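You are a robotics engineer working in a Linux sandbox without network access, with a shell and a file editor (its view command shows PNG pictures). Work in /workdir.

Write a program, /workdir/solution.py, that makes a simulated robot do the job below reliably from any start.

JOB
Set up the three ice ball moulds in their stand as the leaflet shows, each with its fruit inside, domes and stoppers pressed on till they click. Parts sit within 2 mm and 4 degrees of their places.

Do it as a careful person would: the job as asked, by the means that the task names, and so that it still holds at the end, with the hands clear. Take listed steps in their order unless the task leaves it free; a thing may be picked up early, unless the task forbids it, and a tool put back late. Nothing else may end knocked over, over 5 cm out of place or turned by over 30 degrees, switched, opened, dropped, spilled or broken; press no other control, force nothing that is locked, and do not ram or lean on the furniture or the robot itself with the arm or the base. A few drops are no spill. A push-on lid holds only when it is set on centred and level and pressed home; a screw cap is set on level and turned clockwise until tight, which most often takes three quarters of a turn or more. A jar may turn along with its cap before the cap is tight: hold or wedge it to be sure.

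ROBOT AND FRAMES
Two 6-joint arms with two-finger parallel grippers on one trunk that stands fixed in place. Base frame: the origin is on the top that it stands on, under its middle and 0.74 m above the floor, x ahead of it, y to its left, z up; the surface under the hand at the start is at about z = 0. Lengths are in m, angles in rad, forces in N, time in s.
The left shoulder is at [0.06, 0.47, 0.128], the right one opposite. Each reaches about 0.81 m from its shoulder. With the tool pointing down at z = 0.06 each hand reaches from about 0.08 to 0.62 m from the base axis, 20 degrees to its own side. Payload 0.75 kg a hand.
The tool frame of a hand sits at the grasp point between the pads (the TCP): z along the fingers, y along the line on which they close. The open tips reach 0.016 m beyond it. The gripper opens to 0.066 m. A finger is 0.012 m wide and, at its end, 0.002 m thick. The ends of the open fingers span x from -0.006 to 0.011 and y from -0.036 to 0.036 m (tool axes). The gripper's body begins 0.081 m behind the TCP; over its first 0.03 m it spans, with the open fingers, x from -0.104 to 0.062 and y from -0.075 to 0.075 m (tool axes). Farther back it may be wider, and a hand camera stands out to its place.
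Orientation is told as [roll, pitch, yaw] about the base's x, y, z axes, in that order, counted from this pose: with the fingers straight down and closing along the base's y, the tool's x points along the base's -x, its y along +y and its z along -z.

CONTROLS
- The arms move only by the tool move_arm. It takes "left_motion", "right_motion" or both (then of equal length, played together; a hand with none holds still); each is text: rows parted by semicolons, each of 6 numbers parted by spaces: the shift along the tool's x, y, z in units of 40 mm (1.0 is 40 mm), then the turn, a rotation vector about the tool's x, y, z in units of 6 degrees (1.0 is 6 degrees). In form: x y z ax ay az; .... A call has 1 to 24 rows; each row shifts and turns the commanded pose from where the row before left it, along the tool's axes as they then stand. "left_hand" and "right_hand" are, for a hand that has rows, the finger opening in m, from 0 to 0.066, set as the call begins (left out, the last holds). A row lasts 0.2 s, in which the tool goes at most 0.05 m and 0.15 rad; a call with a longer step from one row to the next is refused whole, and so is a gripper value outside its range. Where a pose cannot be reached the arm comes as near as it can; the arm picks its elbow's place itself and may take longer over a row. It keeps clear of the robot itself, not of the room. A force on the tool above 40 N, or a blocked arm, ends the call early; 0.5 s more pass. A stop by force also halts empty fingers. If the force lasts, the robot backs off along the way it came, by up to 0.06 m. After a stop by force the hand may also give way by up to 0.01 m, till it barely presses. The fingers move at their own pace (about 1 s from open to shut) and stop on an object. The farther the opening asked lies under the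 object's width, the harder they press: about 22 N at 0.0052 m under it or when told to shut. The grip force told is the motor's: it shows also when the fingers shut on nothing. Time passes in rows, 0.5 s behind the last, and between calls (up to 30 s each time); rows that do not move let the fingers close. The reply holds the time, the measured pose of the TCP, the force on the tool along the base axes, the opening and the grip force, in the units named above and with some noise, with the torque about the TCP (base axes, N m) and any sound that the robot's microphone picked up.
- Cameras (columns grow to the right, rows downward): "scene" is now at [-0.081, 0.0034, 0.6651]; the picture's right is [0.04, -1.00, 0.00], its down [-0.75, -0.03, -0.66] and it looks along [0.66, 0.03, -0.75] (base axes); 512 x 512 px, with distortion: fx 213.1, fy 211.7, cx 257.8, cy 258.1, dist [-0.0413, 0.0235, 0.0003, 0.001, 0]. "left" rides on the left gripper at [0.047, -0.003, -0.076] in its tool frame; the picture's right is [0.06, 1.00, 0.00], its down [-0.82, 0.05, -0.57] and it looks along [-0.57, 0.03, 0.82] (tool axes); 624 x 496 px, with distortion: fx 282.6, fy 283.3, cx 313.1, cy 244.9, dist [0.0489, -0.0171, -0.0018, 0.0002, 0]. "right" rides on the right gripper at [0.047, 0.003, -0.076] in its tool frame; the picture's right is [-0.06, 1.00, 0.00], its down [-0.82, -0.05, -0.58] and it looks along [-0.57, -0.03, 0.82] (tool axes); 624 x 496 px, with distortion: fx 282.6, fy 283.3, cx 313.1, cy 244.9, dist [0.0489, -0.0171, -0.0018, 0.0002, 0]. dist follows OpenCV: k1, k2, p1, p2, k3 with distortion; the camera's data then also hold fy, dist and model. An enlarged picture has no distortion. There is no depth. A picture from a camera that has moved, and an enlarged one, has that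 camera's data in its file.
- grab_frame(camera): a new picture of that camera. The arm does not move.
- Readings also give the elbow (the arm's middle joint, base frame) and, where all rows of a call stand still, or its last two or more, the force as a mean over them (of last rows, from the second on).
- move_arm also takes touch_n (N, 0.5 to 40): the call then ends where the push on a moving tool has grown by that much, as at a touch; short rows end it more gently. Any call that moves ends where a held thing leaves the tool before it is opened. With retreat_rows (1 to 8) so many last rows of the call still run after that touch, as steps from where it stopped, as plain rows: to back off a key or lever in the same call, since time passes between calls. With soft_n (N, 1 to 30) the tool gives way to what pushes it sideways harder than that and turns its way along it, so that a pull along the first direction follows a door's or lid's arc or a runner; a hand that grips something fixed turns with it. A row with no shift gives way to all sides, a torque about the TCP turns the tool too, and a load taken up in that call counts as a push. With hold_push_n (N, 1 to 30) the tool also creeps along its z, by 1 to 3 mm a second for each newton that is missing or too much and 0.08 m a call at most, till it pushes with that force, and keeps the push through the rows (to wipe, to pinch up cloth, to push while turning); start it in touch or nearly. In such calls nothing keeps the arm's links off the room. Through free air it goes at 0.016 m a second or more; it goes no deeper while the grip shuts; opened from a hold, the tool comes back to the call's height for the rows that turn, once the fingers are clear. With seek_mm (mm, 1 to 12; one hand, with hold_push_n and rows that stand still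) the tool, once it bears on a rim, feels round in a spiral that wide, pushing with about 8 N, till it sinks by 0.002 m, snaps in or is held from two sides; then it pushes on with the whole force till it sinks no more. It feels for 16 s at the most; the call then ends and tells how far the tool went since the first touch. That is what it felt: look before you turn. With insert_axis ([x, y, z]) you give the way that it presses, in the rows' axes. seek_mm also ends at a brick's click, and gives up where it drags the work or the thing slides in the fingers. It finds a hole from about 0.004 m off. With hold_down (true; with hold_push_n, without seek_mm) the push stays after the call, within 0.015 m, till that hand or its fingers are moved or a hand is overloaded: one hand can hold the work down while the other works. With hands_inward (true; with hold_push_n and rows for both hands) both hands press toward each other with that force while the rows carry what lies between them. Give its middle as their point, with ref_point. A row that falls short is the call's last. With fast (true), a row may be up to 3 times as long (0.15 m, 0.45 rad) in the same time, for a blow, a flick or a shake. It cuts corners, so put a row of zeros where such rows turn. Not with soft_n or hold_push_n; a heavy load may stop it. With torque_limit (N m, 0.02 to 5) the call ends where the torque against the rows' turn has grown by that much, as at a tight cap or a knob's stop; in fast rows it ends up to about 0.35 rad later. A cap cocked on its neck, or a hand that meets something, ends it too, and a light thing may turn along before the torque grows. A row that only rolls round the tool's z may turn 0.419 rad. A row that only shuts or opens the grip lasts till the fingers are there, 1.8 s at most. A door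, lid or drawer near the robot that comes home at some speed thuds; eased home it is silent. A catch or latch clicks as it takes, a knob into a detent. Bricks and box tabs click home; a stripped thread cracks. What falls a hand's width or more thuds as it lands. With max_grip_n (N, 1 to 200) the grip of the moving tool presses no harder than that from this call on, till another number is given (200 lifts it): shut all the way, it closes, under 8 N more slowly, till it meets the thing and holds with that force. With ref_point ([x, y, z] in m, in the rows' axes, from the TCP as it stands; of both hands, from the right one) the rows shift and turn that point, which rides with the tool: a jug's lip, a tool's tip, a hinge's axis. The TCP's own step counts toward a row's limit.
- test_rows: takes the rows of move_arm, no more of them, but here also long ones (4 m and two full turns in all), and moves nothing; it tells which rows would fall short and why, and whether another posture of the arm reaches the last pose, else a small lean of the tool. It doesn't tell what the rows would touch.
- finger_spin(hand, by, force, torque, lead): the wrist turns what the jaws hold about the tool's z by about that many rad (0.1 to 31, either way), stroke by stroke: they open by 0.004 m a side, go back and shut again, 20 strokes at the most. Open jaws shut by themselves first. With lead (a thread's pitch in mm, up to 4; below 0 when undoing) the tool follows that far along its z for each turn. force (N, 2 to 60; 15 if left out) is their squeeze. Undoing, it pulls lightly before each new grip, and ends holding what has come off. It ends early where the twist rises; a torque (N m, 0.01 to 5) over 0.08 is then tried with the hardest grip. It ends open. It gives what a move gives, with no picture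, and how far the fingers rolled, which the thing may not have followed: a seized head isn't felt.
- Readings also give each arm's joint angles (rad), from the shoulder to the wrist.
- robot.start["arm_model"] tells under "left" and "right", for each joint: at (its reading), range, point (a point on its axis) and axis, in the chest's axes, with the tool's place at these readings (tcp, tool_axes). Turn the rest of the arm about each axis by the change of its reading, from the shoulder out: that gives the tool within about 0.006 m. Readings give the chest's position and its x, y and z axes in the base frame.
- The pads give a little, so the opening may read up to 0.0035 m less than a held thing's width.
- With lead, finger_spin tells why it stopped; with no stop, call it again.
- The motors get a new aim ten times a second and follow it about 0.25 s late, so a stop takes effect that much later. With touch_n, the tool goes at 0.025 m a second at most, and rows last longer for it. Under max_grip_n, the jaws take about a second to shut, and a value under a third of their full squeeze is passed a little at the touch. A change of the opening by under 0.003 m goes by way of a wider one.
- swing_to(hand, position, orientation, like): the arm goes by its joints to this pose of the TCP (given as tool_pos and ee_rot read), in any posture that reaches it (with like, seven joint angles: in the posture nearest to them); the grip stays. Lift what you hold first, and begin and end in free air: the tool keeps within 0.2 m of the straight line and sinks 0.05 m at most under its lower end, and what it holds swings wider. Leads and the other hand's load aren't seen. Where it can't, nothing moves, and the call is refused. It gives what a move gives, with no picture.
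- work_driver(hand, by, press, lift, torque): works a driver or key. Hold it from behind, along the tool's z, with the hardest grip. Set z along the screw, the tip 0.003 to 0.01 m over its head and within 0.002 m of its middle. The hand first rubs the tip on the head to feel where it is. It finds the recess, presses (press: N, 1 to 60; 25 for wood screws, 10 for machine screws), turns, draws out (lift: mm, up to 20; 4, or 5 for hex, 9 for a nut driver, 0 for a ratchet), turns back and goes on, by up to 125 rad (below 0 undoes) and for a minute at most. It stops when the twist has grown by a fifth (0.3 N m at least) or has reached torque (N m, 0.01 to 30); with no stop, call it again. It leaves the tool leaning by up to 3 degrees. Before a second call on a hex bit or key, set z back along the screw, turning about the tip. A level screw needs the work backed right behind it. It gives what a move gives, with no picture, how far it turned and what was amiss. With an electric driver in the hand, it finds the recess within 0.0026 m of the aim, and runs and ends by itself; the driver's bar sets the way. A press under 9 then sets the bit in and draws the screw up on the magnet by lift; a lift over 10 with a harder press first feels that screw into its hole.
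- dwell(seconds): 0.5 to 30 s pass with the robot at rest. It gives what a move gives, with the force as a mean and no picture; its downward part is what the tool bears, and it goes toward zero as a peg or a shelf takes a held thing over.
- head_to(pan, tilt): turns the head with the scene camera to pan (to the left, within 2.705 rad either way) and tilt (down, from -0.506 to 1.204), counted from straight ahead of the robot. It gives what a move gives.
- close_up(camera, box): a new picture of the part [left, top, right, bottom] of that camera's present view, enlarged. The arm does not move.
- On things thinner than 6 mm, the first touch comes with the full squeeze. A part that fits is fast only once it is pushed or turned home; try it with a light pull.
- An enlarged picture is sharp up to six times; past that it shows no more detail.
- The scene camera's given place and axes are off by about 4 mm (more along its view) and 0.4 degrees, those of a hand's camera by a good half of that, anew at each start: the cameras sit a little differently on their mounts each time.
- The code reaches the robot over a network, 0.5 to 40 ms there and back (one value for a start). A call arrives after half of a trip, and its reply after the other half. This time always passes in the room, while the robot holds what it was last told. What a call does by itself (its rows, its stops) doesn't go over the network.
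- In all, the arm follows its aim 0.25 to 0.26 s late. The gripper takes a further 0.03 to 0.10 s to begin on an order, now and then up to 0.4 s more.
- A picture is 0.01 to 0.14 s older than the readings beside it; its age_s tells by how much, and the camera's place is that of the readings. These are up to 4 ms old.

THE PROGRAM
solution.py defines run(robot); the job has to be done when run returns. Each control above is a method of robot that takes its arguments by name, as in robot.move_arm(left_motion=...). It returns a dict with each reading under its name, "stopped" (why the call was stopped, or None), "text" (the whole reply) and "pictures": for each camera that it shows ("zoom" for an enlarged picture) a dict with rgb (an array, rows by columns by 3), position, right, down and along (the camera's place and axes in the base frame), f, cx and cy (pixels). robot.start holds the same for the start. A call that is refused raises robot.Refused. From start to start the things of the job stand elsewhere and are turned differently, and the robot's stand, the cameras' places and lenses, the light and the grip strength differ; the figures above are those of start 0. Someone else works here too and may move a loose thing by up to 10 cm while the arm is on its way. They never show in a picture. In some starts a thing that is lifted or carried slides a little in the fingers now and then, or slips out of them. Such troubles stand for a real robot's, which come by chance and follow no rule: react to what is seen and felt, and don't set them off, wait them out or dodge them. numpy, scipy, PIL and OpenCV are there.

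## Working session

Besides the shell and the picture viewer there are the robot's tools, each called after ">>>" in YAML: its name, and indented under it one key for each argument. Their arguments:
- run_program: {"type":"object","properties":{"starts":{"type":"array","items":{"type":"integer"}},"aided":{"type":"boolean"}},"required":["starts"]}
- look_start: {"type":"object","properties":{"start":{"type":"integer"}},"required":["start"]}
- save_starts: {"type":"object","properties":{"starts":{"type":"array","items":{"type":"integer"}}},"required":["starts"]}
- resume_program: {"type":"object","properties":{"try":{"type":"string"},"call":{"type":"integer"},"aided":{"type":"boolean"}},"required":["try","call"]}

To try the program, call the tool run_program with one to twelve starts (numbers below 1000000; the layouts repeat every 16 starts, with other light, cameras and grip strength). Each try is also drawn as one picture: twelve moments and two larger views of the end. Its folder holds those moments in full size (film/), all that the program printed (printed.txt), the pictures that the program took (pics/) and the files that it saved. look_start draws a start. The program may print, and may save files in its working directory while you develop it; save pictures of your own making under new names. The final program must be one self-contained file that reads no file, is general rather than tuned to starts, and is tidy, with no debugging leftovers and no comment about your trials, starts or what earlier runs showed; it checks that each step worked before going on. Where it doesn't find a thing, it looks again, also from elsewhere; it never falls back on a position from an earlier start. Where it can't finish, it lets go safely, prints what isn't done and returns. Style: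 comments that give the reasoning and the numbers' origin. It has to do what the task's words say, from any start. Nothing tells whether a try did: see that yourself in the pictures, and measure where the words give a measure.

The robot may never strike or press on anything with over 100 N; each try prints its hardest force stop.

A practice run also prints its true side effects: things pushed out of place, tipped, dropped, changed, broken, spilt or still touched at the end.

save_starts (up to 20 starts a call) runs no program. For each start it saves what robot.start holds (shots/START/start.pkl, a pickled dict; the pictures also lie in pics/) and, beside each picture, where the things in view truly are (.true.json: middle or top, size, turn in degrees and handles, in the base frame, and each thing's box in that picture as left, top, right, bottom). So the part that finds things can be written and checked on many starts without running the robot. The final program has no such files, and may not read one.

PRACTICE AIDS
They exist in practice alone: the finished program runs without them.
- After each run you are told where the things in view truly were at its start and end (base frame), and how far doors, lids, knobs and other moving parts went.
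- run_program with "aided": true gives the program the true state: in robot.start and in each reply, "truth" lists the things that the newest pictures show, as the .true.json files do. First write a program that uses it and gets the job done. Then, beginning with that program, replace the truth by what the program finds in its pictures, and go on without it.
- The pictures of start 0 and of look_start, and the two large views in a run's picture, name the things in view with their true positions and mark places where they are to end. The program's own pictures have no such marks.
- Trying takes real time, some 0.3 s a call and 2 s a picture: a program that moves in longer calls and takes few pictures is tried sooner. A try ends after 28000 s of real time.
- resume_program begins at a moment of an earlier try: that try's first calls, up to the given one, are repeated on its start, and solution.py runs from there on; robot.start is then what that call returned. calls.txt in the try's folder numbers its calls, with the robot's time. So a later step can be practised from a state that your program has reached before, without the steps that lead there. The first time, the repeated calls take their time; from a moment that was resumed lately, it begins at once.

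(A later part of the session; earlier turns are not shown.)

```bash
cd /workdir/dev; mkdir -p src; python3 - <<'E'
import pickle
L=pickle.load(open('../runs/005_start5/log.pkl','rb'))
print([x for x in L[5][2]['text'].split('\n') if not x.startswith(('left_','right_','chest','head'))]); print([x for x in L[98][2]['text'].split('\n') if not x.startswith(('left_','right_','chest','head'))]); print([k for k in L[98][2]])
E
cat > src/a_base.py <<'E'
import itertools

import cv2
import numpy as np
from scipy.spatial.transform import Rotation

MM = 0.001
DEG = np.pi / 180
UP = np.array([0.0, 0.0, 1.0])
TOOL_DOWN = np.diag([-1.0, 1.0, -1.0])    # the tool's axes at roll = pitch = yaw = 0


class Trouble(Exception):
    """A step did not work; the caller looks again and retries."""


# ---------------------------------------------------------------- poses (4 x 4, base frame)

def unit(vector):
    vector = np.asarray(vector, float)
    return vector / np.maximum(np.linalg.norm(vector, axis=-1, keepdims=True), 1e-12)


def turn(rotation_vector):
    return cv2.Rodrigues(np.asarray(rotation_vector, float))[0]


def turn_vector(rotation):
    return Rotation.from_matrix(rotation).as_rotvec()


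def pose_of(position=(0, 0, 0), rotation=np.eye(3)):
    pose = np.eye(4)
    pose[:3, :3], pose[:3, 3] = rotation, position
    return pose


def inverse(pose):
    return pose_of(-pose[:3, :3].T @ pose[:3, 3], pose[:3, :3].T)


def apply(pose, points):
    return np.asarray(points) @ pose[:3, :3].T + pose[:3, 3]


def shifted(pose, shift):
    return pose_of(pose[:3, 3] + shift, pose[:3, :3])


def angle_between(a, b):
    return np.arctan2(np.linalg.norm(np.cross(a, b)), np.dot(a, b))


def turn_onto(a, b):
    """The shortest rotation that takes direction a to direction b."""
    normal = np.cross(a, b)
    if np.linalg.norm(normal) < 1e-9:
        normal = np.cross(a, [0.6, 0.8, 0.1])
    return turn(unit(normal) * angle_between(a, b))


def gap_between(a, b):
    """Distance and angle between two poses."""
    return np.linalg.norm(a[:3, 3] - b[:3, 3]), np.linalg.norm(turn_vector(a[:3, :3].T @ b[:3, :3]))


def blend(a, b, share):
    rotation = a[:3, :3] @ turn(share * turn_vector(a[:3, :3].T @ b[:3, :3]))
    return pose_of(a[:3, 3] + share * (b[:3, 3] - a[:3, 3]), rotation)


def heading(azimuth):
    return np.array([np.cos(azimuth), np.sin(azimuth), 0.0])


def circle(count):
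    """Points on the unit circle about z."""
    angles = np.arange(count) * 2 * np.pi / count
    return np.c_[np.cos(angles), np.sin(angles), np.zeros(count)]


def wrapped(angle):
    return (angle + np.pi) % (2 * np.pi) - np.pi
E
cat > kin.py <<'E'
exec(open('/workdir/dev/src/a_base.py').read())
class Kin:
    def __init__(s,start,side):
        m=start['arm_model'][side]; P=np.array(m['point'])+start['chest position']
        s.sign=np.sign(m['axis'][0][2]); s.shoulder=P[1]; s.upper=np.linalg.norm(P[3]-P[1]); s.fore=np.linalg.norm(P[5]-P[3])
        s.hand=np.linalg.norm(np.array(m['tcp'])+start['chest position']-P[5])
        s.crank=angle_between(P[3]-P[1],UP)*np.sign((P[3]-P[1])@heading(s.sign*m['at'][0]))-m['at'][1]
    def read(s,r,side): return np.delete(r[side+'_joint angles'],2)*[s.sign,1,1,s.sign,1,s.sign]
    def frames(s,q):
        Y=np.array([0,1.,0])
        R1=turn(UP*q[0]); e=s.shoulder+R1@turn(Y*(q[1]+s.crank))@UP*s.upper
        R3=R1@turn(Y*(q[1]+q[2])); w=e+R3[:,2]*s.fore
        R6=R3@turn(UP*q[3])@turn(Y*q[4])@turn(UP*q[5]); return e,w,pose_of(w+R6[:,2]*s.hand,R6)
    def fk(s,q): return s.frames(q)[2]
    def ik(s,T):
        w=T[:3,3]-T[:3,2]*s.hand-s.shoulder; d=np.linalg.norm(w)
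        c=(d*d-s.upper**2-s.fore**2)/(2*s.upper*s.fore)
        if abs(c)>1: return None
        bend=np.arccos(c); az=np.arctan2(w[1],w[0])
        q1=np.arctan2(np.hypot(*w[:2]),w[2])-np.arctan2(s.fore*np.sin(bend),s.upper+s.fore*c)-s.crank; q2=bend+s.crank
        W=(turn(UP*az)@turn([0,q1+q2,0])).T@T[:3,:3]
        return np.array([az,q1,q2,np.arctan2(W[1,2],W[0,2]),np.arccos(np.clip(W[2,2],-1,1)),np.arctan2(W[2,1],-W[2,0])])
def readpose(r,h): return pose_of(r[h+'_tool_pos'],Rotation.from_euler('xyz',r[h+'_ee_rot']).as_matrix()@TOOL_DOWN)
E
cat > k1.py <<'E'
from kin import *
import pickle
np.set_printoptions(suppress=True,linewidth=160)
for run in('005_start6','004_start0'):
  L=pickle.load(open(f'../runs/{run}/log.pkl','rb')); K={h:Kin(L[0][2],h) for h in('left','right')}
  print({h:vars(K[h]) for h in K}); prev={}
  for i,l in enumerate(L):
    if l[0]=='move_arm':
        h='left' if 'left_motion' in l[1] else 'right'; k=K[h]; q=k.read(l[2],h); T=readpose(l[2],h); qc=k.ik(pose_of(*l[3]['cmd'][h]))
        if qc is not None and h in prev and (i<34 or 54<i<80): print(i,h[0],((k.fk(q)[:3,3]-T[:3,3])*1e3).round(1),'q',q.round(2),'dq',((qc-prev[h])*1e3).round(),'lag',((qc-q)*1e3).round())
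        if qc is not None: prev[h]=qc
E
python3 k1.py | head -60
```

```text
['time: 6.5', 'right hand out of reach, approached as far as the arm can: row 11 (row 11: the arm is stretched; short by 0.012 m and 0.0 rad)', "right joints allow a turn about the tool's z of: [1.745, -4.189]"]
['time: 89.6', 'left hand out of reach, approached as far as the arm can: row 4 (row 4: the arm is stretched; short by 0.006 m and 0.07 rad)', "left joints allow a turn about the tool's z of: [4.363, -1.571]", 'hardest press of base, trunk or arm so far: 56 N', 'stops so far: 1']
['stopped', 'text', 'time', 'left_tool_pos', 'left_ee_rot', 'left_ft_force', 'left_moment', 'left_gripper_width', 'left_gripper_force', 'left_joint angles', 'left_elbow', 'left hand out of reach, approached as far as the arm can', 'right_tool_pos', 'right_ee_rot', 'right_ft_force', 'right_moment', 'right_gripper_width', 'right_gripper_force', 'right_joint angles', 'right_elbow', "left joints allow a turn about the tool's z of", 'chest position', 'chest axes', 'head pan, tilt', 'hardest press of base, trunk or arm so far', 'stops so far', 'truth', 'pictures']
{'left': {'sign': np.float64(-1.0), 'shoulder': array([0.06  , 0.47  , 0.1279]), 'upper': np.float64(0.3059350257816192), 'fore': np.float64(0.2999469286390511), 'hand': np.float64(0.19972528633100015), 'crank': np.float64(0.19613119967892279)}, 'right': {'sign': np.float64(1.0), 'shoulder': array([ 0.06  , -0.47  ,  0.1279]), 'upper': np.float64(0.3058315876426109), 'fore': np.float64(0.3000283486605891), 'hand': np.float64(0.19972894131797722), 'crank': np.float64(0.195949645581597)}}
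5 r [0.3 0.  0.1] q [ 1.35  0.69  0.71 -0.    1.74  1.34] dq [  880.   988. -1263.     0.   274.   880.] lag [-3.  7.  4.  2. -8.  4.]
6 r [0.  0.1 0.1] q [ 1.29  0.7   0.84 -0.    1.59  1.29] dq [ -54.   18.  135.    0. -153.  -54.] lag [-2. 13.  4.  2. -7. -3.]
7 r [0.2 0.1 0.2] q [ 1.35  0.7   0.91 -0.    1.56  1.34] dq [ 54. -39.  70.   0. -31.  54.] lag [ -3. -24.   9.   2.  -6.   5.]
9 r [ 0.5 -0.1  0.3] q [ 1.35  0.85  0.58 -0.    1.7   1.35] dq [  12.  183. -335.    0.  153.   12.] lag [ 2.  6. -3.  2.  0.  5.]
10 r [ 0.   0.2 -0.4] q [ 1.35  0.7   0.89 -0.    1.56  1.35] dq [ -12. -183.  335.    0. -153.  -12.] lag [ -2. -28.  23.   2. -11.  -2.]
12 r [-0.2  0.2 -0.5] q [ 1.35  0.7   0.8  -0.    1.66  1.35] dq [   0.    5. -110.    0.  104.    0.] lag [ -2. -21.   5.   2.  -1.  -2.]
13 r [-0.1 -0.3 -0.4] q [ 1.35  0.7   0.89 -0.    1.57  1.35] dq [   0.   -5.  110.    0. -104.    0.] lag [ -2. -26.  28.   2. -18.  -2.]
15 r [-0.6  0.4  0. ] q [ 1.41  0.67  0.95 -0.    1.54  1.4 ] dq [ 55. -29.  51.   0. -22.  55.] lag [ -8. -27.  15.   3.  -7.   3.]
16 r [ 0.3 -0.   0. ] q [ 1.35  0.67  0.94 -0.    1.54  1.35] dq [-55.  29. -51.   0.  22. -55.] lag [ -2.   2. -20.   3.  10.  -7.]
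18 r [-0.2 -0.1 -0.7] q [ 1.34  0.56  1.13 -0.    1.46  1.34] dq [ -13. -129.  224.    0.  -95.  -13.] lag [ -6. -19.   6.   3.  -5.  -6.]
19 r [-0.3  0.  -0.4] q [ 1.35  0.66  0.92 -0.    1.55  1.34] dq [  13.  129. -224.    0.   95.   13.] lag [ -2.   9. -10.   3.   3.  -0.]
21 r [0.3 0.1 0.4] q [ 1.35  0.67  0.99 -0.    1.47  1.34] dq [  0.   9.  84.   0. -93.   0.] lag [-2. 11.  8.  3. -8. -0.]
22 r [ 0.2 -0.  -0.6] q [ 1.35  0.67  0.92 -0.    1.55  1.34] dq [  0.  -9. -84.   0.  93.   0.] lag [-2. -0. -8.  3.  3. -0.]
24 r [-0.1 -0.2 -0.2] q [ 1.72  0.78  0.65 -0.47  1.75  0.9 ] dq [ 378.  103. -258. -476.  188. -449.] lag [ 1.  2.  5. -8. -6. -7.]
28 r [-0.   0.1  0.1] q [ 1.38  0.11  1.92  0.09  0.52 -0.01] dq [ -419.  -645.  1214.   743. -1169. -1095.] lag [ -80.   26.  -47.  179.   50. -191.]
32 r [ 0.2  0.1 -0. ] q [ 1.05  0.32  1.56  0.5   0.93 -0.32] dq [-151.  143. -339.   10.  426.  433.] lag [  98.  -48.  -32. -220.   66.  554.]
55 l [-0.2 -0.3 -0.1] q [-1.29  0.33  1.52  0.01  1.32 -1.29] dq [-65. -30.  46.   0. -16. -65.] lag [ -2. -29.   8.  -9.  -3.  -2.]
57 l [ 0.1  0.1 -0.1] q [-1.27  0.24  1.65  0.01  1.28 -1.28] dq [ 20. -92. 135.   0. -43.  20.] lag [ -0. -24.  10.  -9.  -6.   7.]
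58 l [ 0.  -0.   0.4] q [-1.29  0.3   1.55  0.01  1.31 -1.3 ] dq [ -20.   92. -135.    0.   43.  -20.] lag [ -2.   6. -21.  -9.   7.   3.]
60 l [-0.5  0.2  0.1] q [-1.29  0.3   1.47  0.01  1.4  -1.3 ] dq [  0. -21. -70.   0.  92.   0.] lag [ -0. -17. -19.  -9.   9.   5.]
61 l [ 0.  -0.  -0.2] q [-1.29  0.31  1.51  0.01  1.32 -1.3 ] dq [  0.  21.  70.   0. -92.   0.] lag [ 1. -5. 14. -9. -8.  5.]
63 l [ 0.2 -0.1  0.3] q [-1.36  0.31  1.55  0.01  1.3  -1.36] dq [-67. -24.  35.   0. -12. -67.] lag [  3. -28.   7. -10.  -1.   3.]
64 l [0.  0.2 0. ] q [-1.29  0.31  1.54  0.01  1.31 -1.3 ] dq [ 67.  24. -35.   0.  12.  67.] lag [  1.  -3. -13. -10.   4.  12.]
66 l [-0.3 -0.1  0. ] q [-1.31  0.4   1.4   0.01  1.36 -1.31] dq [ -18.   97. -150.    0.   53.  -18.] lag [  2.   3. -21. -10.   8.   4.]
67 l [0.1 0.  0.3] q [-1.3   0.34  1.51  0.01  1.32 -1.31] dq [ 18. -97. 150.   0. -53.  18.] lag [  7. -31.  15. -10.  -6.  14.]
69 l [0.1 0.1 0.2] q [-1.3   0.34  1.57  0.01  1.23 -1.31] dq [  0.  30.  59.   0. -89.   0.] lag [  7.  -5.  11. -10.  -5.  14.]
70 l [-0.3 -0.1 -0.2] q [-1.3   0.34  1.53  0.01  1.31 -1.3 ] dq [  0. -30. -59.   0.  89.   0.] lag [  7. -31.  -7. -10.   6.  12.]
72 l [-0.1 -0.1  0.2] q [-1.31  0.74  0.68  0.08  1.9  -0.59] dq [ -21.  422. -847.   71.  586.  705.] lag [ -2. -12.   3.  -8.  -4.   1.]
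74 l [-0.2 -0.2 -0. ] q [-0.81 -0.16  2.04 -0.45  1.11 -1.06] dq [ 506. -907. 1370. -534. -792. -472.] lag [  2. -21.  13. -13.  -8.  -0.]
76 l [ 0.  -0.1  0. ] q [-1.41  0.77  0.82  0.24  1.91 -0.07] dq [ -606.   949. -1238.   698.   808.   989.] lag [ -2.  -3. -11.  -7.   1.   2.]
78 l [ 0.  -0.1 -0.5] q [-1.02  0.22  1.52 -0.31  1.4  -1.09] dq [  397.  -568.   712.  -557.  -518. -1025.] lag [  1. -25.   8. -12.  -5.  -1.]
{'left': {'sign': np.float64(-1.0), 'shoulder': array([0.0599, 0.47  , 0.128 ]), 'upper': np.float64(0.3058796658818628), 'fore': np.float64(0.30001469963986765), 'hand': np.float64(0.19972228218203394), 'crank': np.float64(0.19570574603329854)}, 'right': {'sign': np.float64(1.0), 'shoulder': array([ 0.0599, -0.47  ,  0.128 ]), 'upper': np.float64(0.30588962061501856), 'fore': np.float64(0.29999116653661656), 'hand': np.float64(0.19982547385155874), 'crank': np.float64(0.1959234192728342)}}
4 r [-0.  -0.1 -0.5] q [ 0.9   0.66  0.77  0.    1.72 -0.66] dq [  444.   961. -1214.     0.   253. -1127.] lag [ 3.  7. -7. -2. -2. -4.]
5 r [0.1 0.1 0.1] q [ 0.97  0.94  0.57  0.    1.64 -0.6 ] dq [  64.  279. -183.    0.  -95.   64.] lag [  4.   2.   5.  -2. -15.   2.]
8 r [0.5 0.1 0.8] q [ 0.77  0.46  1.54  0.5   0.85 -1.09] dq [-200. -510.  977.  504. -783. -482.] lag [  3. -21.  12.   3. -12.   4.]
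9 r [-0.  -0.1 -0.2] q [ 0.75  0.48  1.65  0.72  0.7  -1.32] dq [ -24.   57.  109.  228. -156. -251.] lag [ -1.   8.  11.  11. -14.  -8.]
11 r [-0.3 -0.2 -0.6] q [ 0.9   0.66  0.77  0.01  1.71 -0.67] dq [ 159.  174. -902. -732. 1034.  669.] lag [  3.   7. -11.  -7.   6.   4.]
12 r [-0.4  0.2 -0.5] q [ 0.46 -0.29  1.97  0.01  1.46  0.45] dq [-444. -961. 1214.    0. -253. 1127.] lag [  7.  -5.   1. -10.   5.  14.]
13 l [-0.2  0.   0.1] q [-1.24 -0.14  1.93  0.    1.36 -0.02] dq [-774.  155.  -50.    0. -105.  447.] lag [-1.  7. -9. -2. -6.  7.]
14 l [ 0.1 -0.2  0.4] q [-1.23  0.16  1.91  0.    1.08 -0.02] dq [   3.  303.  -14.    0. -289.    3.] lag [-1.  3. -2. -5. -9.  6.]
17 l [-0.1  0.  -0.4] q [-1.24 -0.28  2.5   0.04  0.41 -0.05] dq [ -10. -457.  596.   30. -662.  -34.] lag [ -1. -11.   7. -10.  -4.   4.]
18 l [0.2 0.1 0.1] q [-1.24 -0.17  2.62  0.28  0.08 -0.3 ] dq [  -2.  129.  130.  210. -345. -212.] lag [ -8.   5.  12. -44. -14.  42.]
20 l [0.2 0.1 0.2] q [-1.24 -0.14  1.93  0.    1.35 -0.01] dq [   9.   25. -712. -240. 1296.  244.] lag [  1.   7. -11.  -2.   8.  -2.]
21 l [-0.1  0.   0.3] q [-0.46 -0.3   1.98 -0.    1.46 -0.46] dq [ 774. -155.   50.    0.  105. -447.] lag [  1.  11. -11.   5.   5.  -7.]
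22 r [ 0.1 -0.1 -0.5] q [ 1.14 -0.19  2.   -0.    1.33 -0.24] dq [ 682.  118.   16.    0. -133. -714.] lag [  3.  12. -15.   2.   2.  -7.]
23 r [-0.1  0.  -0.4] q [ 1.18  0.12  1.99 -0.    1.03 -0.21] dq [  42.  310.   -8.    0. -303.   42.] lag [  2.  13. -10.   3.  -4.   2.]
26 r [ 0.1 -0.1 -0.6] q [ 1.02 -0.29  2.54  0.45  0.44 -0.75] dq [-165. -437.  565.  441. -584. -522.] lag [  2. -11.   5.  -8.   2.  21.]
27 r [-0.2  0.3  0.1] q [ 1.   -0.16  2.66  1.36  0.23 -1.69] dq [ -28.  147.  123.  897. -209. -937.] lag [ -3.   7.   7. -19.  -1.  25.]
29 r [ 0.1 -0.2 -0.2] q [ 1.14 -0.19  2.01  0.    1.31 -0.25] dq [  151.   -21.  -681. -1339.  1096.  1417.] lag [  1.  16. -20.   0.  14.  -3.]
30 r [-0.3  0.   0. ] q [ 0.46 -0.3   1.99  0.01  1.46  0.46] dq [-682. -118.  -16.    0.  133.  714.] lag [  0.  11. -15. -10.   6.   6.]
32 r [-0.1  0.  -0.3] q [0.97 0.95 0.71 0.   1.51 0.19] dq [  508.  1240. -1295.     0.    55.  -278.] lag [  4.  -2. -29.  -3.   9.  -8.]
```

```bash
cd /workdir; ls -la . dev dev/src runs shots | head -150; cat dev/src/a_base.py; cat dev/kin.py
```

```text
.:
total 36
drwxr-xr-x  8 agent agent 4096 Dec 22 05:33 .
drwxr-xr-x 22 root  root  4096 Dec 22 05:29 ..
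drwxr-xr-x  4 agent agent 4096 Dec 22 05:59 dev
drwxr-xr-x  2 agent agent 4096 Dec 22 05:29 pics
drwxr-xr-x  8 agent agent 4096 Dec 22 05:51 runs
drwxr-xr-x 58 agent agent 4096 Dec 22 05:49 shots
-rw-r--r--  1 agent agent 1964 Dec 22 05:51 solution.py
drwxr-xr-x  3 agent agent 4096 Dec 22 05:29 start0
drwxr-xr-x  2 agent agent 4096 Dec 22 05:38 view

dev:
total 416
drwxr-xr-x 4 agent agent   4096 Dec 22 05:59 .
drwxr-xr-x 8 agent agent   4096 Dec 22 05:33 ..
drwxr-xr-x 2 agent agent   4096 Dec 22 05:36 __pycache__
-rw-r--r-- 1 agent agent    917 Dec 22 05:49 c1.py
-rw-r--r-- 1 agent agent 336300 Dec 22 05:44 cal1.pkl
-rw-r--r-- 1 agent agent    512 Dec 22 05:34 cat.py
-rw-r--r-- 1 agent agent    618 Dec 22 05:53 f1.py
-rw-r--r-- 1 agent agent    770 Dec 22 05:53 f2.py
-rw-r--r-- 1 agent agent   4219 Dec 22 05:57 f3.py
-rw-r--r-- 1 agent agent   1145 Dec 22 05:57 f4.py
-rw-r--r-- 1 agent agent   3604 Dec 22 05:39 g1.py
-rw-r--r-- 1 agent agent   1201 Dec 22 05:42 g2.py
-rw-r--r-- 1 agent agent    604 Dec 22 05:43 g3.py
-rw-r--r-- 1 agent agent   4647 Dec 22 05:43 g4.py
-rw-r--r-- 1 agent agent   2866 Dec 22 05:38 geo.py
-rw-r--r-- 1 agent agent    680 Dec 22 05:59 k1.py
-rw-r--r-- 1 agent agent   1526 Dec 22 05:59 kin.py
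-rw-r--r-- 1 agent agent   2526 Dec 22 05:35 lib.py
-rw-r--r-- 1 agent agent    951 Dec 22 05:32 mont.py
drwxr-xr-x 2 agent agent   4096 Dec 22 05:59 src

dev/src:
total 12
drwxr-xr-x 2 agent agent 4096 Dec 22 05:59 .
drwxr-xr-x 4 agent agent 4096 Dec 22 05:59 ..
-rw-r--r-- 1 agent agent 2190 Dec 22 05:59 a_base.py

runs:
total 32
drwxr-xr-x 8 agent agent 4096 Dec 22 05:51 .
drwxr-xr-x 8 agent agent 4096 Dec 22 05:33 ..
drwxr-xr-x 3 agent agent 4096 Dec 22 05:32 002_start1
drwxr-xr-x 4 agent agent 4096 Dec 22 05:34 003_start0
drwxr-xr-x 4 agent agent 4096 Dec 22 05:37 004_start0
drwxr-xr-x 4 agent agent 4096 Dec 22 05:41 005_start5
drwxr-xr-x 4 agent agent 4096 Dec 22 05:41 005_start6
drwxr-xr-x 4 agent agent 4096 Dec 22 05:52 008_start0

shots:
total 232
drwxr-xr-x 58 agent agent 4096 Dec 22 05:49 .
drwxr-xr-x  8 agent agent 4096 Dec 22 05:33 ..
drwxr-xr-x  3 agent agent 4096 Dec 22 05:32 0
drwxr-xr-x  3 agent agent 4096 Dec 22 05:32 1
drwxr-xr-x  3 agent agent 4096 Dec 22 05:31 10
drwxr-xr-x  3 agent agent 4096 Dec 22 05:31 11
drwxr-xr-x  3 agent agent 4096 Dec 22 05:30 12
drwxr-xr-x  3 agent agent 4096 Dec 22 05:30 13
drwxr-xr-x  3 agent agent 4096 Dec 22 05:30 14
drwxr-xr-x  3 agent agent 4096 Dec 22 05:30 15
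drwxr-xr-x  3 agent agent 4096 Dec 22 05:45 16
drwxr-xr-x  3 agent agent 4096 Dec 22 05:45 17
drwxr-xr-x  3 agent agent 4096 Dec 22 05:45 18
drwxr-xr-x  3 agent agent 4096 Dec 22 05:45 19
drwxr-xr-x  3 agent agent 4096 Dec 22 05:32 2
drwxr-xr-x  3 agent agent 4096 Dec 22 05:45 20
drwxr-xr-x  3 agent agent 4096 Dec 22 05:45 21
drwxr-xr-x  3 agent agent 4096 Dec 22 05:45 22
drwxr-xr-x  3 agent agent 4096 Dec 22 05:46 23
drwxr-xr-x  3 agent agent 4096 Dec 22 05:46 24
drwxr-xr-x  3 agent agent 4096 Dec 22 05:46 25
drwxr-xr-x  3 agent agent 4096 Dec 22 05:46 26
drwxr-xr-x  3 agent agent 4096 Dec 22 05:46 27
drwxr-xr-x  3 agent agent 4096 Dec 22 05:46 28
drwxr-xr-x  3 agent agent 4096 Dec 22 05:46 29
drwxr-xr-x  3 agent agent 4096 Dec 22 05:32 3
drwxr-xr-x  3 agent agent 4096 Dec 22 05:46 30
drwxr-xr-x  3 agent agent 4096 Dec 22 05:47 31
drwxr-xr-x  3 agent agent 4096 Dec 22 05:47 32
drwxr-xr-x  3 agent agent 4096 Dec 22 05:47 33
drwxr-xr-x  3 agent agent 4096 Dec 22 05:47 34
drwxr-xr-x  3 agent agent 4096 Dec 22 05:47 35
drwxr-xr-x  3 agent agent 4096 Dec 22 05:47 36
drwxr-xr-x  3 agent agent 4096 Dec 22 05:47 37
drwxr-xr-x  3 agent agent 4096 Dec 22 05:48 38
drwxr-xr-x  3 agent agent 4096 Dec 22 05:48 39
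drwxr-xr-x  3 agent agent 4096 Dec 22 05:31 4
drwxr-xr-x  3 agent agent 4096 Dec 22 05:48 40
drwxr-xr-x  3 agent agent 4096 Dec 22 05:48 41
drwxr-xr-x  3 agent agent 4096 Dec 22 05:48 42
drwxr-xr-x  3 agent agent 4096 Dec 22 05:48 43
drwxr-xr-x  3 agent agent 4096 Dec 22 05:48 44
drwxr-xr-x  3 agent agent 4096 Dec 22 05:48 45
drwxr-xr-x  3 agent agent 4096 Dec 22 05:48 46
drwxr-xr-x  3 agent agent 4096 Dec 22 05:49 47
drwxr-xr-x  3 agent agent 4096 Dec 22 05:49 48
drwxr-xr-x  3 agent agent 4096 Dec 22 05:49 49
drwxr-xr-x  3 agent agent 4096 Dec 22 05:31 5
drwxr-xr-x  3 agent agent 4096 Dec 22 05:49 50
drwxr-xr-x  3 agent agent 4096 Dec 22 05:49 51
drwxr-xr-x  3 agent agent 4096 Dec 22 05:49 52
drwxr-xr-x  3 agent agent 4096 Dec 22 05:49 53
drwxr-xr-x  3 agent agent 4096 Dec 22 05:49 54
drwxr-xr-x  3 agent agent 4096 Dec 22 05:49 55
drwxr-xr-x  3 agent agent 4096 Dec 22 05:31 6
drwxr-xr-x  3 agent agent 4096 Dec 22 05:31 7
drwxr-xr-x  3 agent agent 4096 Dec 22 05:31 8
drwxr-xr-x  3 agent agent 4096 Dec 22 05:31 9
import itertools

import cv2
import numpy as np
from scipy.spatial.transform import Rotation

MM = 0.001
DEG = np.pi / 180
UP = np.array([0.0, 0.0, 1.0])
TOOL_DOWN = np.diag([-1.0, 1.0, -1.0])    # the tool's axes at roll = pitch = yaw = 0


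class Trouble(Exception):
    """A step did not work; the caller looks again and retries."""


# ---------------------------------------------------------------- poses (4 x 4, base frame)

def unit(vector):
    vector = np.asarray(vector, float)
    return vector / np.maximum(np.linalg.norm(vector, axis=-1, keepdims=True), 1e-12)


def turn(rotation_vector):
    return cv2.Rodrigues(np.asarray(rotation_vector, float))[0]


def turn_vector(rotation):
    return Rotation.from_matrix(rotation).as_rotvec()


def pose_of(position=(0, 0, 0), rotation=np.eye(3)):
    pose = np.eye(4)
    pose[:3, :3], pose[:3, 3] = rotation, position
    return pose


def inverse(pose):
    return pose_of(-pose[:3, :3].T @ pose[:3, 3], pose[:3, :3].T)


def apply(pose, points):
    return np.asarray(points) @ pose[:3, :3].T + pose[:3, 3]


def shifted(pose, shift):
    return pose_of(pose[:3, 3] + shift, pose[:3, :3])


def angle_between(a, b):
    return np.arctan2(np.linalg.norm(np.cross(a, b)), np.dot(a, b))


def turn_onto(a, b):
    """The shortest rotation that takes direction a to direction b."""
    normal = np.cross(a, b)
    if np.linalg.norm(normal) < 1e-9:
        normal = np.cross(a, [0.6, 0.8, 0.1])
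    return turn(unit(normal) * angle_between(a, b))


def gap_between(a, b):
    """Distance and angle between two poses."""
    return np.linalg.norm(a[:3, 3] - b[:3, 3]), np.linalg.norm(turn_vector(a[:3, :3].T @ b[:3, :3]))


def blend(a, b, share):
    rotation = a[:3, :3] @ turn(share * turn_vector(a[:3, :3].T @ b[:3, :3]))
    return pose_of(a[:3, 3] + share * (b[:3, 3] - a[:3, 3]), rotation)


def heading(azimuth):
    return np.array([np.cos(azimuth), np.sin(azimuth), 0.0])


def circle(count):
    """Points on the unit circle about z."""
    angles = np.arange(count) * 2 * np.pi / count
    return np.c_[np.cos(angles), np.sin(angles), np.zeros(count)]


def wrapped(angle):
    return (angle + np.pi) % (2 * np.pi) - np.pi
exec(open('/workdir/dev/src/a_base.py').read())
class Kin:
    def __init__(s,start,side):
        m=start['arm_model'][side]; P=np.array(m['point'])+start['chest position']
        s.sign=np.sign(m['axis'][0][2]); s.shoulder=P[1]; s.upper=np.linalg.norm(P[3]-P[1]); s.fore=np.linalg.norm(P[5]-P[3])
        s.hand=np.linalg.norm(np.array(m['tcp'])+start['chest position']-P[5])
        s.crank=angle_between(P[3]-P[1],UP)*np.sign((P[3]-P[1])@heading(s.sign*m['at'][0]))-m['at'][1]
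    def read(s,r,side): return np.delete(r[side+'_joint angles'],2)*[s.sign,1,1,s.sign,1,s.sign]
    def frames(s,q):
        Y=np.array([0,1.,0])
        R1=turn(UP*q[0]); e=s.shoulder+R1@turn(Y*(q[1]+s.crank))@UP*s.upper
        R3=R1@turn(Y*(q[1]+q[2])); w=e+R3[:,2]*s.fore
        R6=R3@turn(UP*q[3])@turn(Y*q[4])@turn(UP*q[5]); return e,w,pose_of(w+R6[:,2]*s.hand,R6)
    def fk(s,q): return s.frames(q)[2]
    def ik(s,T):
        w=T[:3,3]-T[:3,2]*s.hand-s.shoulder; d=np.linalg.norm(w)
        c=(d*d-s.upper**2-s.fore**2)/(2*s.upper*s.fore)
        if abs(c)>1: return None
        bend=np.arccos(c); az=np.arctan2(w[1],w[0])
        q1=np.arctan2(np.hypot(*w[:2]),w[2])-np.arctan2(s.fore*np.sin(bend),s.upper+s.fore*c)-s.crank; q2=bend+s.crank
        W=(turn(UP*az)@turn([0,q1+q2,0])).T@T[:3,:3]
        return np.array([az,q1,q2,np.arctan2(W[1,2],W[0,2]),np.arccos(np.clip(W[2,2],-1,1)),np.arctan2(W[2,1],-W[2,0])])
def readpose(r,h): return pose_of(r[h+'_tool_pos'],Rotation.from_euler('xyz',r[h+'_ee_rot']).as_matrix()@TOOL_DOWN)
```

```bash
cd /workdir; cat dev/lib.py dev/geo.py dev/cat.py; cat solution.py
```

```text
import numpy as np, os, time, pickle
from scipy.spatial.transform import Rotation as Ro
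R0=np.diag([-1.,1,-1])
def ori(r=0,p=0,y=0): return Ro.from_euler('xyz',[r,p,y],degrees=True).as_matrix()@R0
def rows(p,R,p1,R1,n=None,step=0.04):
    rv=Ro.from_matrix(R.T@R1).as_rotvec()
    if n is None: n=int(max(1,np.ceil(np.linalg.norm(p1-p)/step),np.ceil(np.linalg.norm(rv)/0.13)))
    out=[];Rc=R
    for i in range(n):
        d=Rc.T@(p1-p)/n
        out.append(' '.join('%.5f'%v for v in list(d/0.04)+list(rv/n/np.radians(6))))
        Rc=Rc@Ro.from_rotvec(rv/n).as_matrix()
    return out
class Bot:
    def __init__(s,robot):
        s.robot=robot; s.r=dict(robot.start); s.log=[('start',{},robot.start,None)]
        s.cmd={h:s.pose(h) for h in('left','right')}
    def pose(s,h): return np.array(s.r[h+'_tool_pos']), Ro.from_euler('xyz',s.r[h+'_ee_rot']).as_matrix()@R0
    def call(s,name,tag=None,**k):
        r=getattr(s.robot,name)(**k); s.r.update(r)
        s.log.append((name,k,r,dict(tag=tag,cmd=dict(s.cmd),state={a:b for a,b in s.r.items() if a not in('pictures','text')}))); return r
    def go(s,h,p,R,w=None,n=None,step=0.04,**k):
        p=np.array(p,float); rw=rows(*s.cmd[h],p,R,n,step); s.cmd[h]=(p,R)
        if w is not None: k[h+'_hand']=w
        for i in range(0,len(rw),24):
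            r=s.call('move_arm',**{h+'_motion':';'.join(rw[i:i+24])},**k)
        if r['stopped']: print('STOP',r['stopped'])
        return r
    def grip(s,h,w,**k):
        return s.call('move_arm',**{h+'_motion':'0 0 0 0 0 0',h+'_hand':w},**k)
    def frame(s,c,tag=None): return s.call('grab_frame',tag,camera=c)['pictures'][c]
    def zoom(s,c,box,tag=None): return s.call('close_up',tag,camera=c,box=[int(b) for b in box])['pictures']['zoom']
    def zoom_at(s,c,p,half,tag=None):
        if c=='scene': cam=s.robot.start['pictures']['scene']; C=cam['position']; M=np.array([cam['right'],cam['down'],cam['along']]); W,H=512,512
        else:
            cam=s.robot.start['pictures'][c]; W,H=624,496
            p0=np.array(s.robot.start[c+'_tool_pos']); Rs=Ro.from_euler('xyz',s.robot.start[c+'_ee_rot']).as_matrix()@R0
            p1,R1=s.pose(c); D=R1@Rs.T; C=p1+D@(cam['position']-p0); M=np.array([cam['right'],cam['down'],cam['along']])@D.T
        v=M@(np.array(p)-C); u=np.array([cam['cx'],cam['cy']])+cam['f']*v[:2]/v[2]; hw=half/v[2]*cam['f']
        hh=hw*H/W
        return s.zoom(c,[max(0,u[0]-hw),max(0,u[1]-hh),min(W,u[0]+hw),min(H,u[1]+hh)],tag)
    def save(s): pickle.dump(s.log,open('log.pkl','wb'))
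import numpy as np, cv2, pickle
from scipy.spatial.transform import Rotation as Ro
from scipy.optimize import least_squares
from scipy.ndimage import map_coordinates
def pics(run):
    L=pickle.load(open(f'/workdir/runs/{run}/log.pkl','rb'))
    return [(i,l[3]['tag'] if l[3] else None,list(l[2]['pictures'].values())[0],l[3]) for i,l in enumerate(L) if i and l[2].get('pictures')]
def proj(pic,Pc):
    x=Pc[:,:2]/Pc[:,2:]
    if 'dist' in pic:
        k1,k2,p1,p2,k3=pic['dist']; r2=(x**2).sum(1); a,b=x.T
        g=1+k1*r2+k2*r2**2+k3*r2**3
        x=np.c_[a*g+2*p1*a*b+p2*(r2+2*a*a), b*g+p1*(r2+2*b*b)+2*p2*a*b]
    return x*[pic['f'],pic.get('fy',pic['f'])]+[pic['cx'],pic['cy']]
def camM(pic): return np.array([pic['right'],pic['down'],pic['along']])
def raster(prof):
    im=np.zeros((600,400),np.uint8); cv2.fillPoly(im,[np.round(np.array(prof)*10*16).astype(np.int32)],1,shift=4)
    big=np.hstack([im[:,:0:-1],im]); big=cv2.erode(big,np.ones((5,5)),borderValue=0); return big[:,399:]
def samples(prof,crease,cam,n=48):
    # cam: camera position in part frame (mm) -> list (i,t,phi,type)
    prof=np.array(prof); S=[]
    for i in crease:
        for ph in np.arange(n)*2*np.pi/n: S.append((i,0,ph,0))
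    rho=np.hypot(*cam[:2]); az=np.arctan2(cam[1],cam[0])
    for i in range(len(prof)-1):
        d=prof[i+1]-prof[i]; L=np.hypot(*d); nr,nz=d[1]/L,-d[0]/L
        if nr<0.05: continue
        c=(nr*prof[i,0]+nz*(prof[i,1]-cam[2]))/(nr*rho)
        if abs(c)<1:
            m=max(1,int(L/1.2))
            for t in (np.arange(m)+.5)/m:
                for s in(1,-1): S.append((i,t,az+s*np.arccos(c),1))
    S=np.array(S); P,T=points(prof,S); ras=raster(prof)
    d=cam-P; d/=np.linalg.norm(d,axis=1)[:,None]
    Q=P[:,None]+d[:,None]*np.arange(.3,70,.3)[None,:,None]
    r=np.hypot(Q[...,0],Q[...,1]); z=Q[...,2]
    hit=ras[np.clip(z*10,0,599).astype(int),np.clip(r*10,0,399).astype(int)]&(z>0)
    return S[~hit.any(1)]
def points(prof,S):
    prof=np.array(prof); i=S[:,0].astype(int); j=np.minimum(i+1,len(prof)-1); rz=prof[i]+(prof[j]-prof[i])*S[:,1:2]; c,s=np.cos(S[:,2]),np.sin(S[:,2])
    P=np.c_[rz[:,0]*c,rz[:,0]*s,rz[:,1]]; d=prof[j]-prof[i]
    T=np.where(S[:,3:]==0,np.c_[-s,c,0*c],np.c_[d[:,0]*c,d[:,0]*s,d[:,1]]); T/=np.linalg.norm(T,axis=1)[:,None]
    return P,T
def search(img,u,n,w,minstr=3):
    t=np.arange(-w,w+.01,.5); tn=np.c_[-n[:,1],n[:,0]]
    pr=0
    for o in(-1.5,0,1.5):
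        X=u[:,None]+n[:,None]*t[None,:,None]+tn[:,None]*o
        pr=pr+np.stack([map_coordinates(img[...,c],[X[...,1],X[...,0]],order=1,mode='nearest') for c in range(3)],-1)/3
    g=np.linalg.norm(pr[:,2:]-pr[:,:-2],axis=2); t=t[1:-1]
    k=np.argmax(g*np.exp(-.5*(t/w*1.5)**2),1); k=np.clip(k,1,len(t)-2); I=np.arange(len(u))
    a,b,c=g[I,k-1],g[I,k],g[I,k+1]; off=t[k]+.5*np.clip(.5*(a-c)/np.minimum(a-2*b+c,-1e-6),-1,1)
    return off,b>minstr
import sys, cv2, numpy as np
# usage: cat.py out ncols files...
out=sys.argv[1]; n=int(sys.argv[2]); fs=sys.argv[3:]
ims=[cv2.imread(f) for f in fs]
H=max(i.shape[0] for i in ims); W=max(i.shape[1] for i in ims)
P=[]
for f,i in zip(fs,ims):
    c=np.zeros((H,W,3),np.uint8); c[:i.shape[0],:i.shape[1]]=i
    cv2.putText(c,f.split('/')[-1][:-4],(3,14),0,.5,(0,255,0),1); P.append(c)
while len(P)%n: P.append(np.zeros((H,W,3),np.uint8))
cv2.imwrite(out,np.vstack([np.hstack(P[i:i+n]) for i in range(0,len(P),n)]))
import sys; sys.path.insert(0,'/workdir/dev')
from lib import *
def run(robot):
    b=Bot(robot)
    try: go(b)
    finally: b.save()
def short(r,h): return (r['time'],r[h+'_tool_pos'],r[h+'_ee_rot'],r[h+'_joint angles'],r['stopped'])
def go(b):
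    b.go('left',[.3,.3,.2],R0); b.go('right',[.33,-.3,.2],R0)
    for w in(.066,.03,0.0):
        b.grip('left',w); b.grip('right',w); b.frame('left','fing'); b.frame('right','fing')
    b.grip('left',.066); b.grip('right',.066)
    r=b.call('test_rows',left_motion='0 0 1 0 0 0;-20 0 0 0 0 0'); print(r['text'], {k:v for k,v in r.items() if k not in('text','truth')})
    for p in([.3,.1,.15],[.3,.3,.15],[.3,.1,.15],[.3,.1,.1],[.3,.1,.15]):
        r=b.call('swing_to',hand='left',position=p,orientation=[0,0,0]); print('swing',p,short(r,'left'))
    print([x for x in r['text'].split('\n') if not x.startswith(('left_','right_'))])
    b.cmd['left']=(np.array([.3,.1,.15]),R0)
    p=np.array([.182,.12,.036])
    b.go('left',p+[0,0,.08],ori(0,0,-70)); b.go('left',p+[-.004,.004,.01],ori(0,0,-70)); b.frame('left'); r=b.grip('left',0,max_grip_n=15)
    b.go('left',p+[0,0,.15],ori(0,0,-70)); b.zoom('left',[162,50,462,290],'cuphand'); b.zoom('left',[262,120,366,203],'rim'); b.zoom('left',[262,220,366,303],'rim')
    b.go('left',[.2,.04,.3],ori(0,-80,-90))
    b.zoom_at('scene',[.2,.02,.3],.05,'cupside'); b.zoom_at('scene',[.2,.1,.3],.15,'handside')
    b.go('right',[.2,-.15,.3],ori(0,-80,90)); b.frame('right'); b.zoom_at('scene',[.2,-.22,.3],.13,'handside')
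    R=ori(0,-80,90)@Ro.from_rotvec([0,0,np.radians(-60)]).as_matrix()
    b.go('right',[.2,-.15,.3],R); b.zoom_at('scene',[.2,-.22,.3],.13,'handside')
    R=ori(0,-80,90)@Ro.from_rotvec([0,0,np.radians(40)]).as_matrix()
    b.go('right',[.2,-.15,.3],R); b.zoom_at('scene',[.2,-.22,.3],.13,'handside')
    R=ori(0,-80,90)@Ro.from_rotvec([0,0,np.radians(130)]).as_matrix()
    b.go('right',[.2,-.15,.3],R); b.zoom_at('scene',[.2,-.22,.3],.13,'handside')
```

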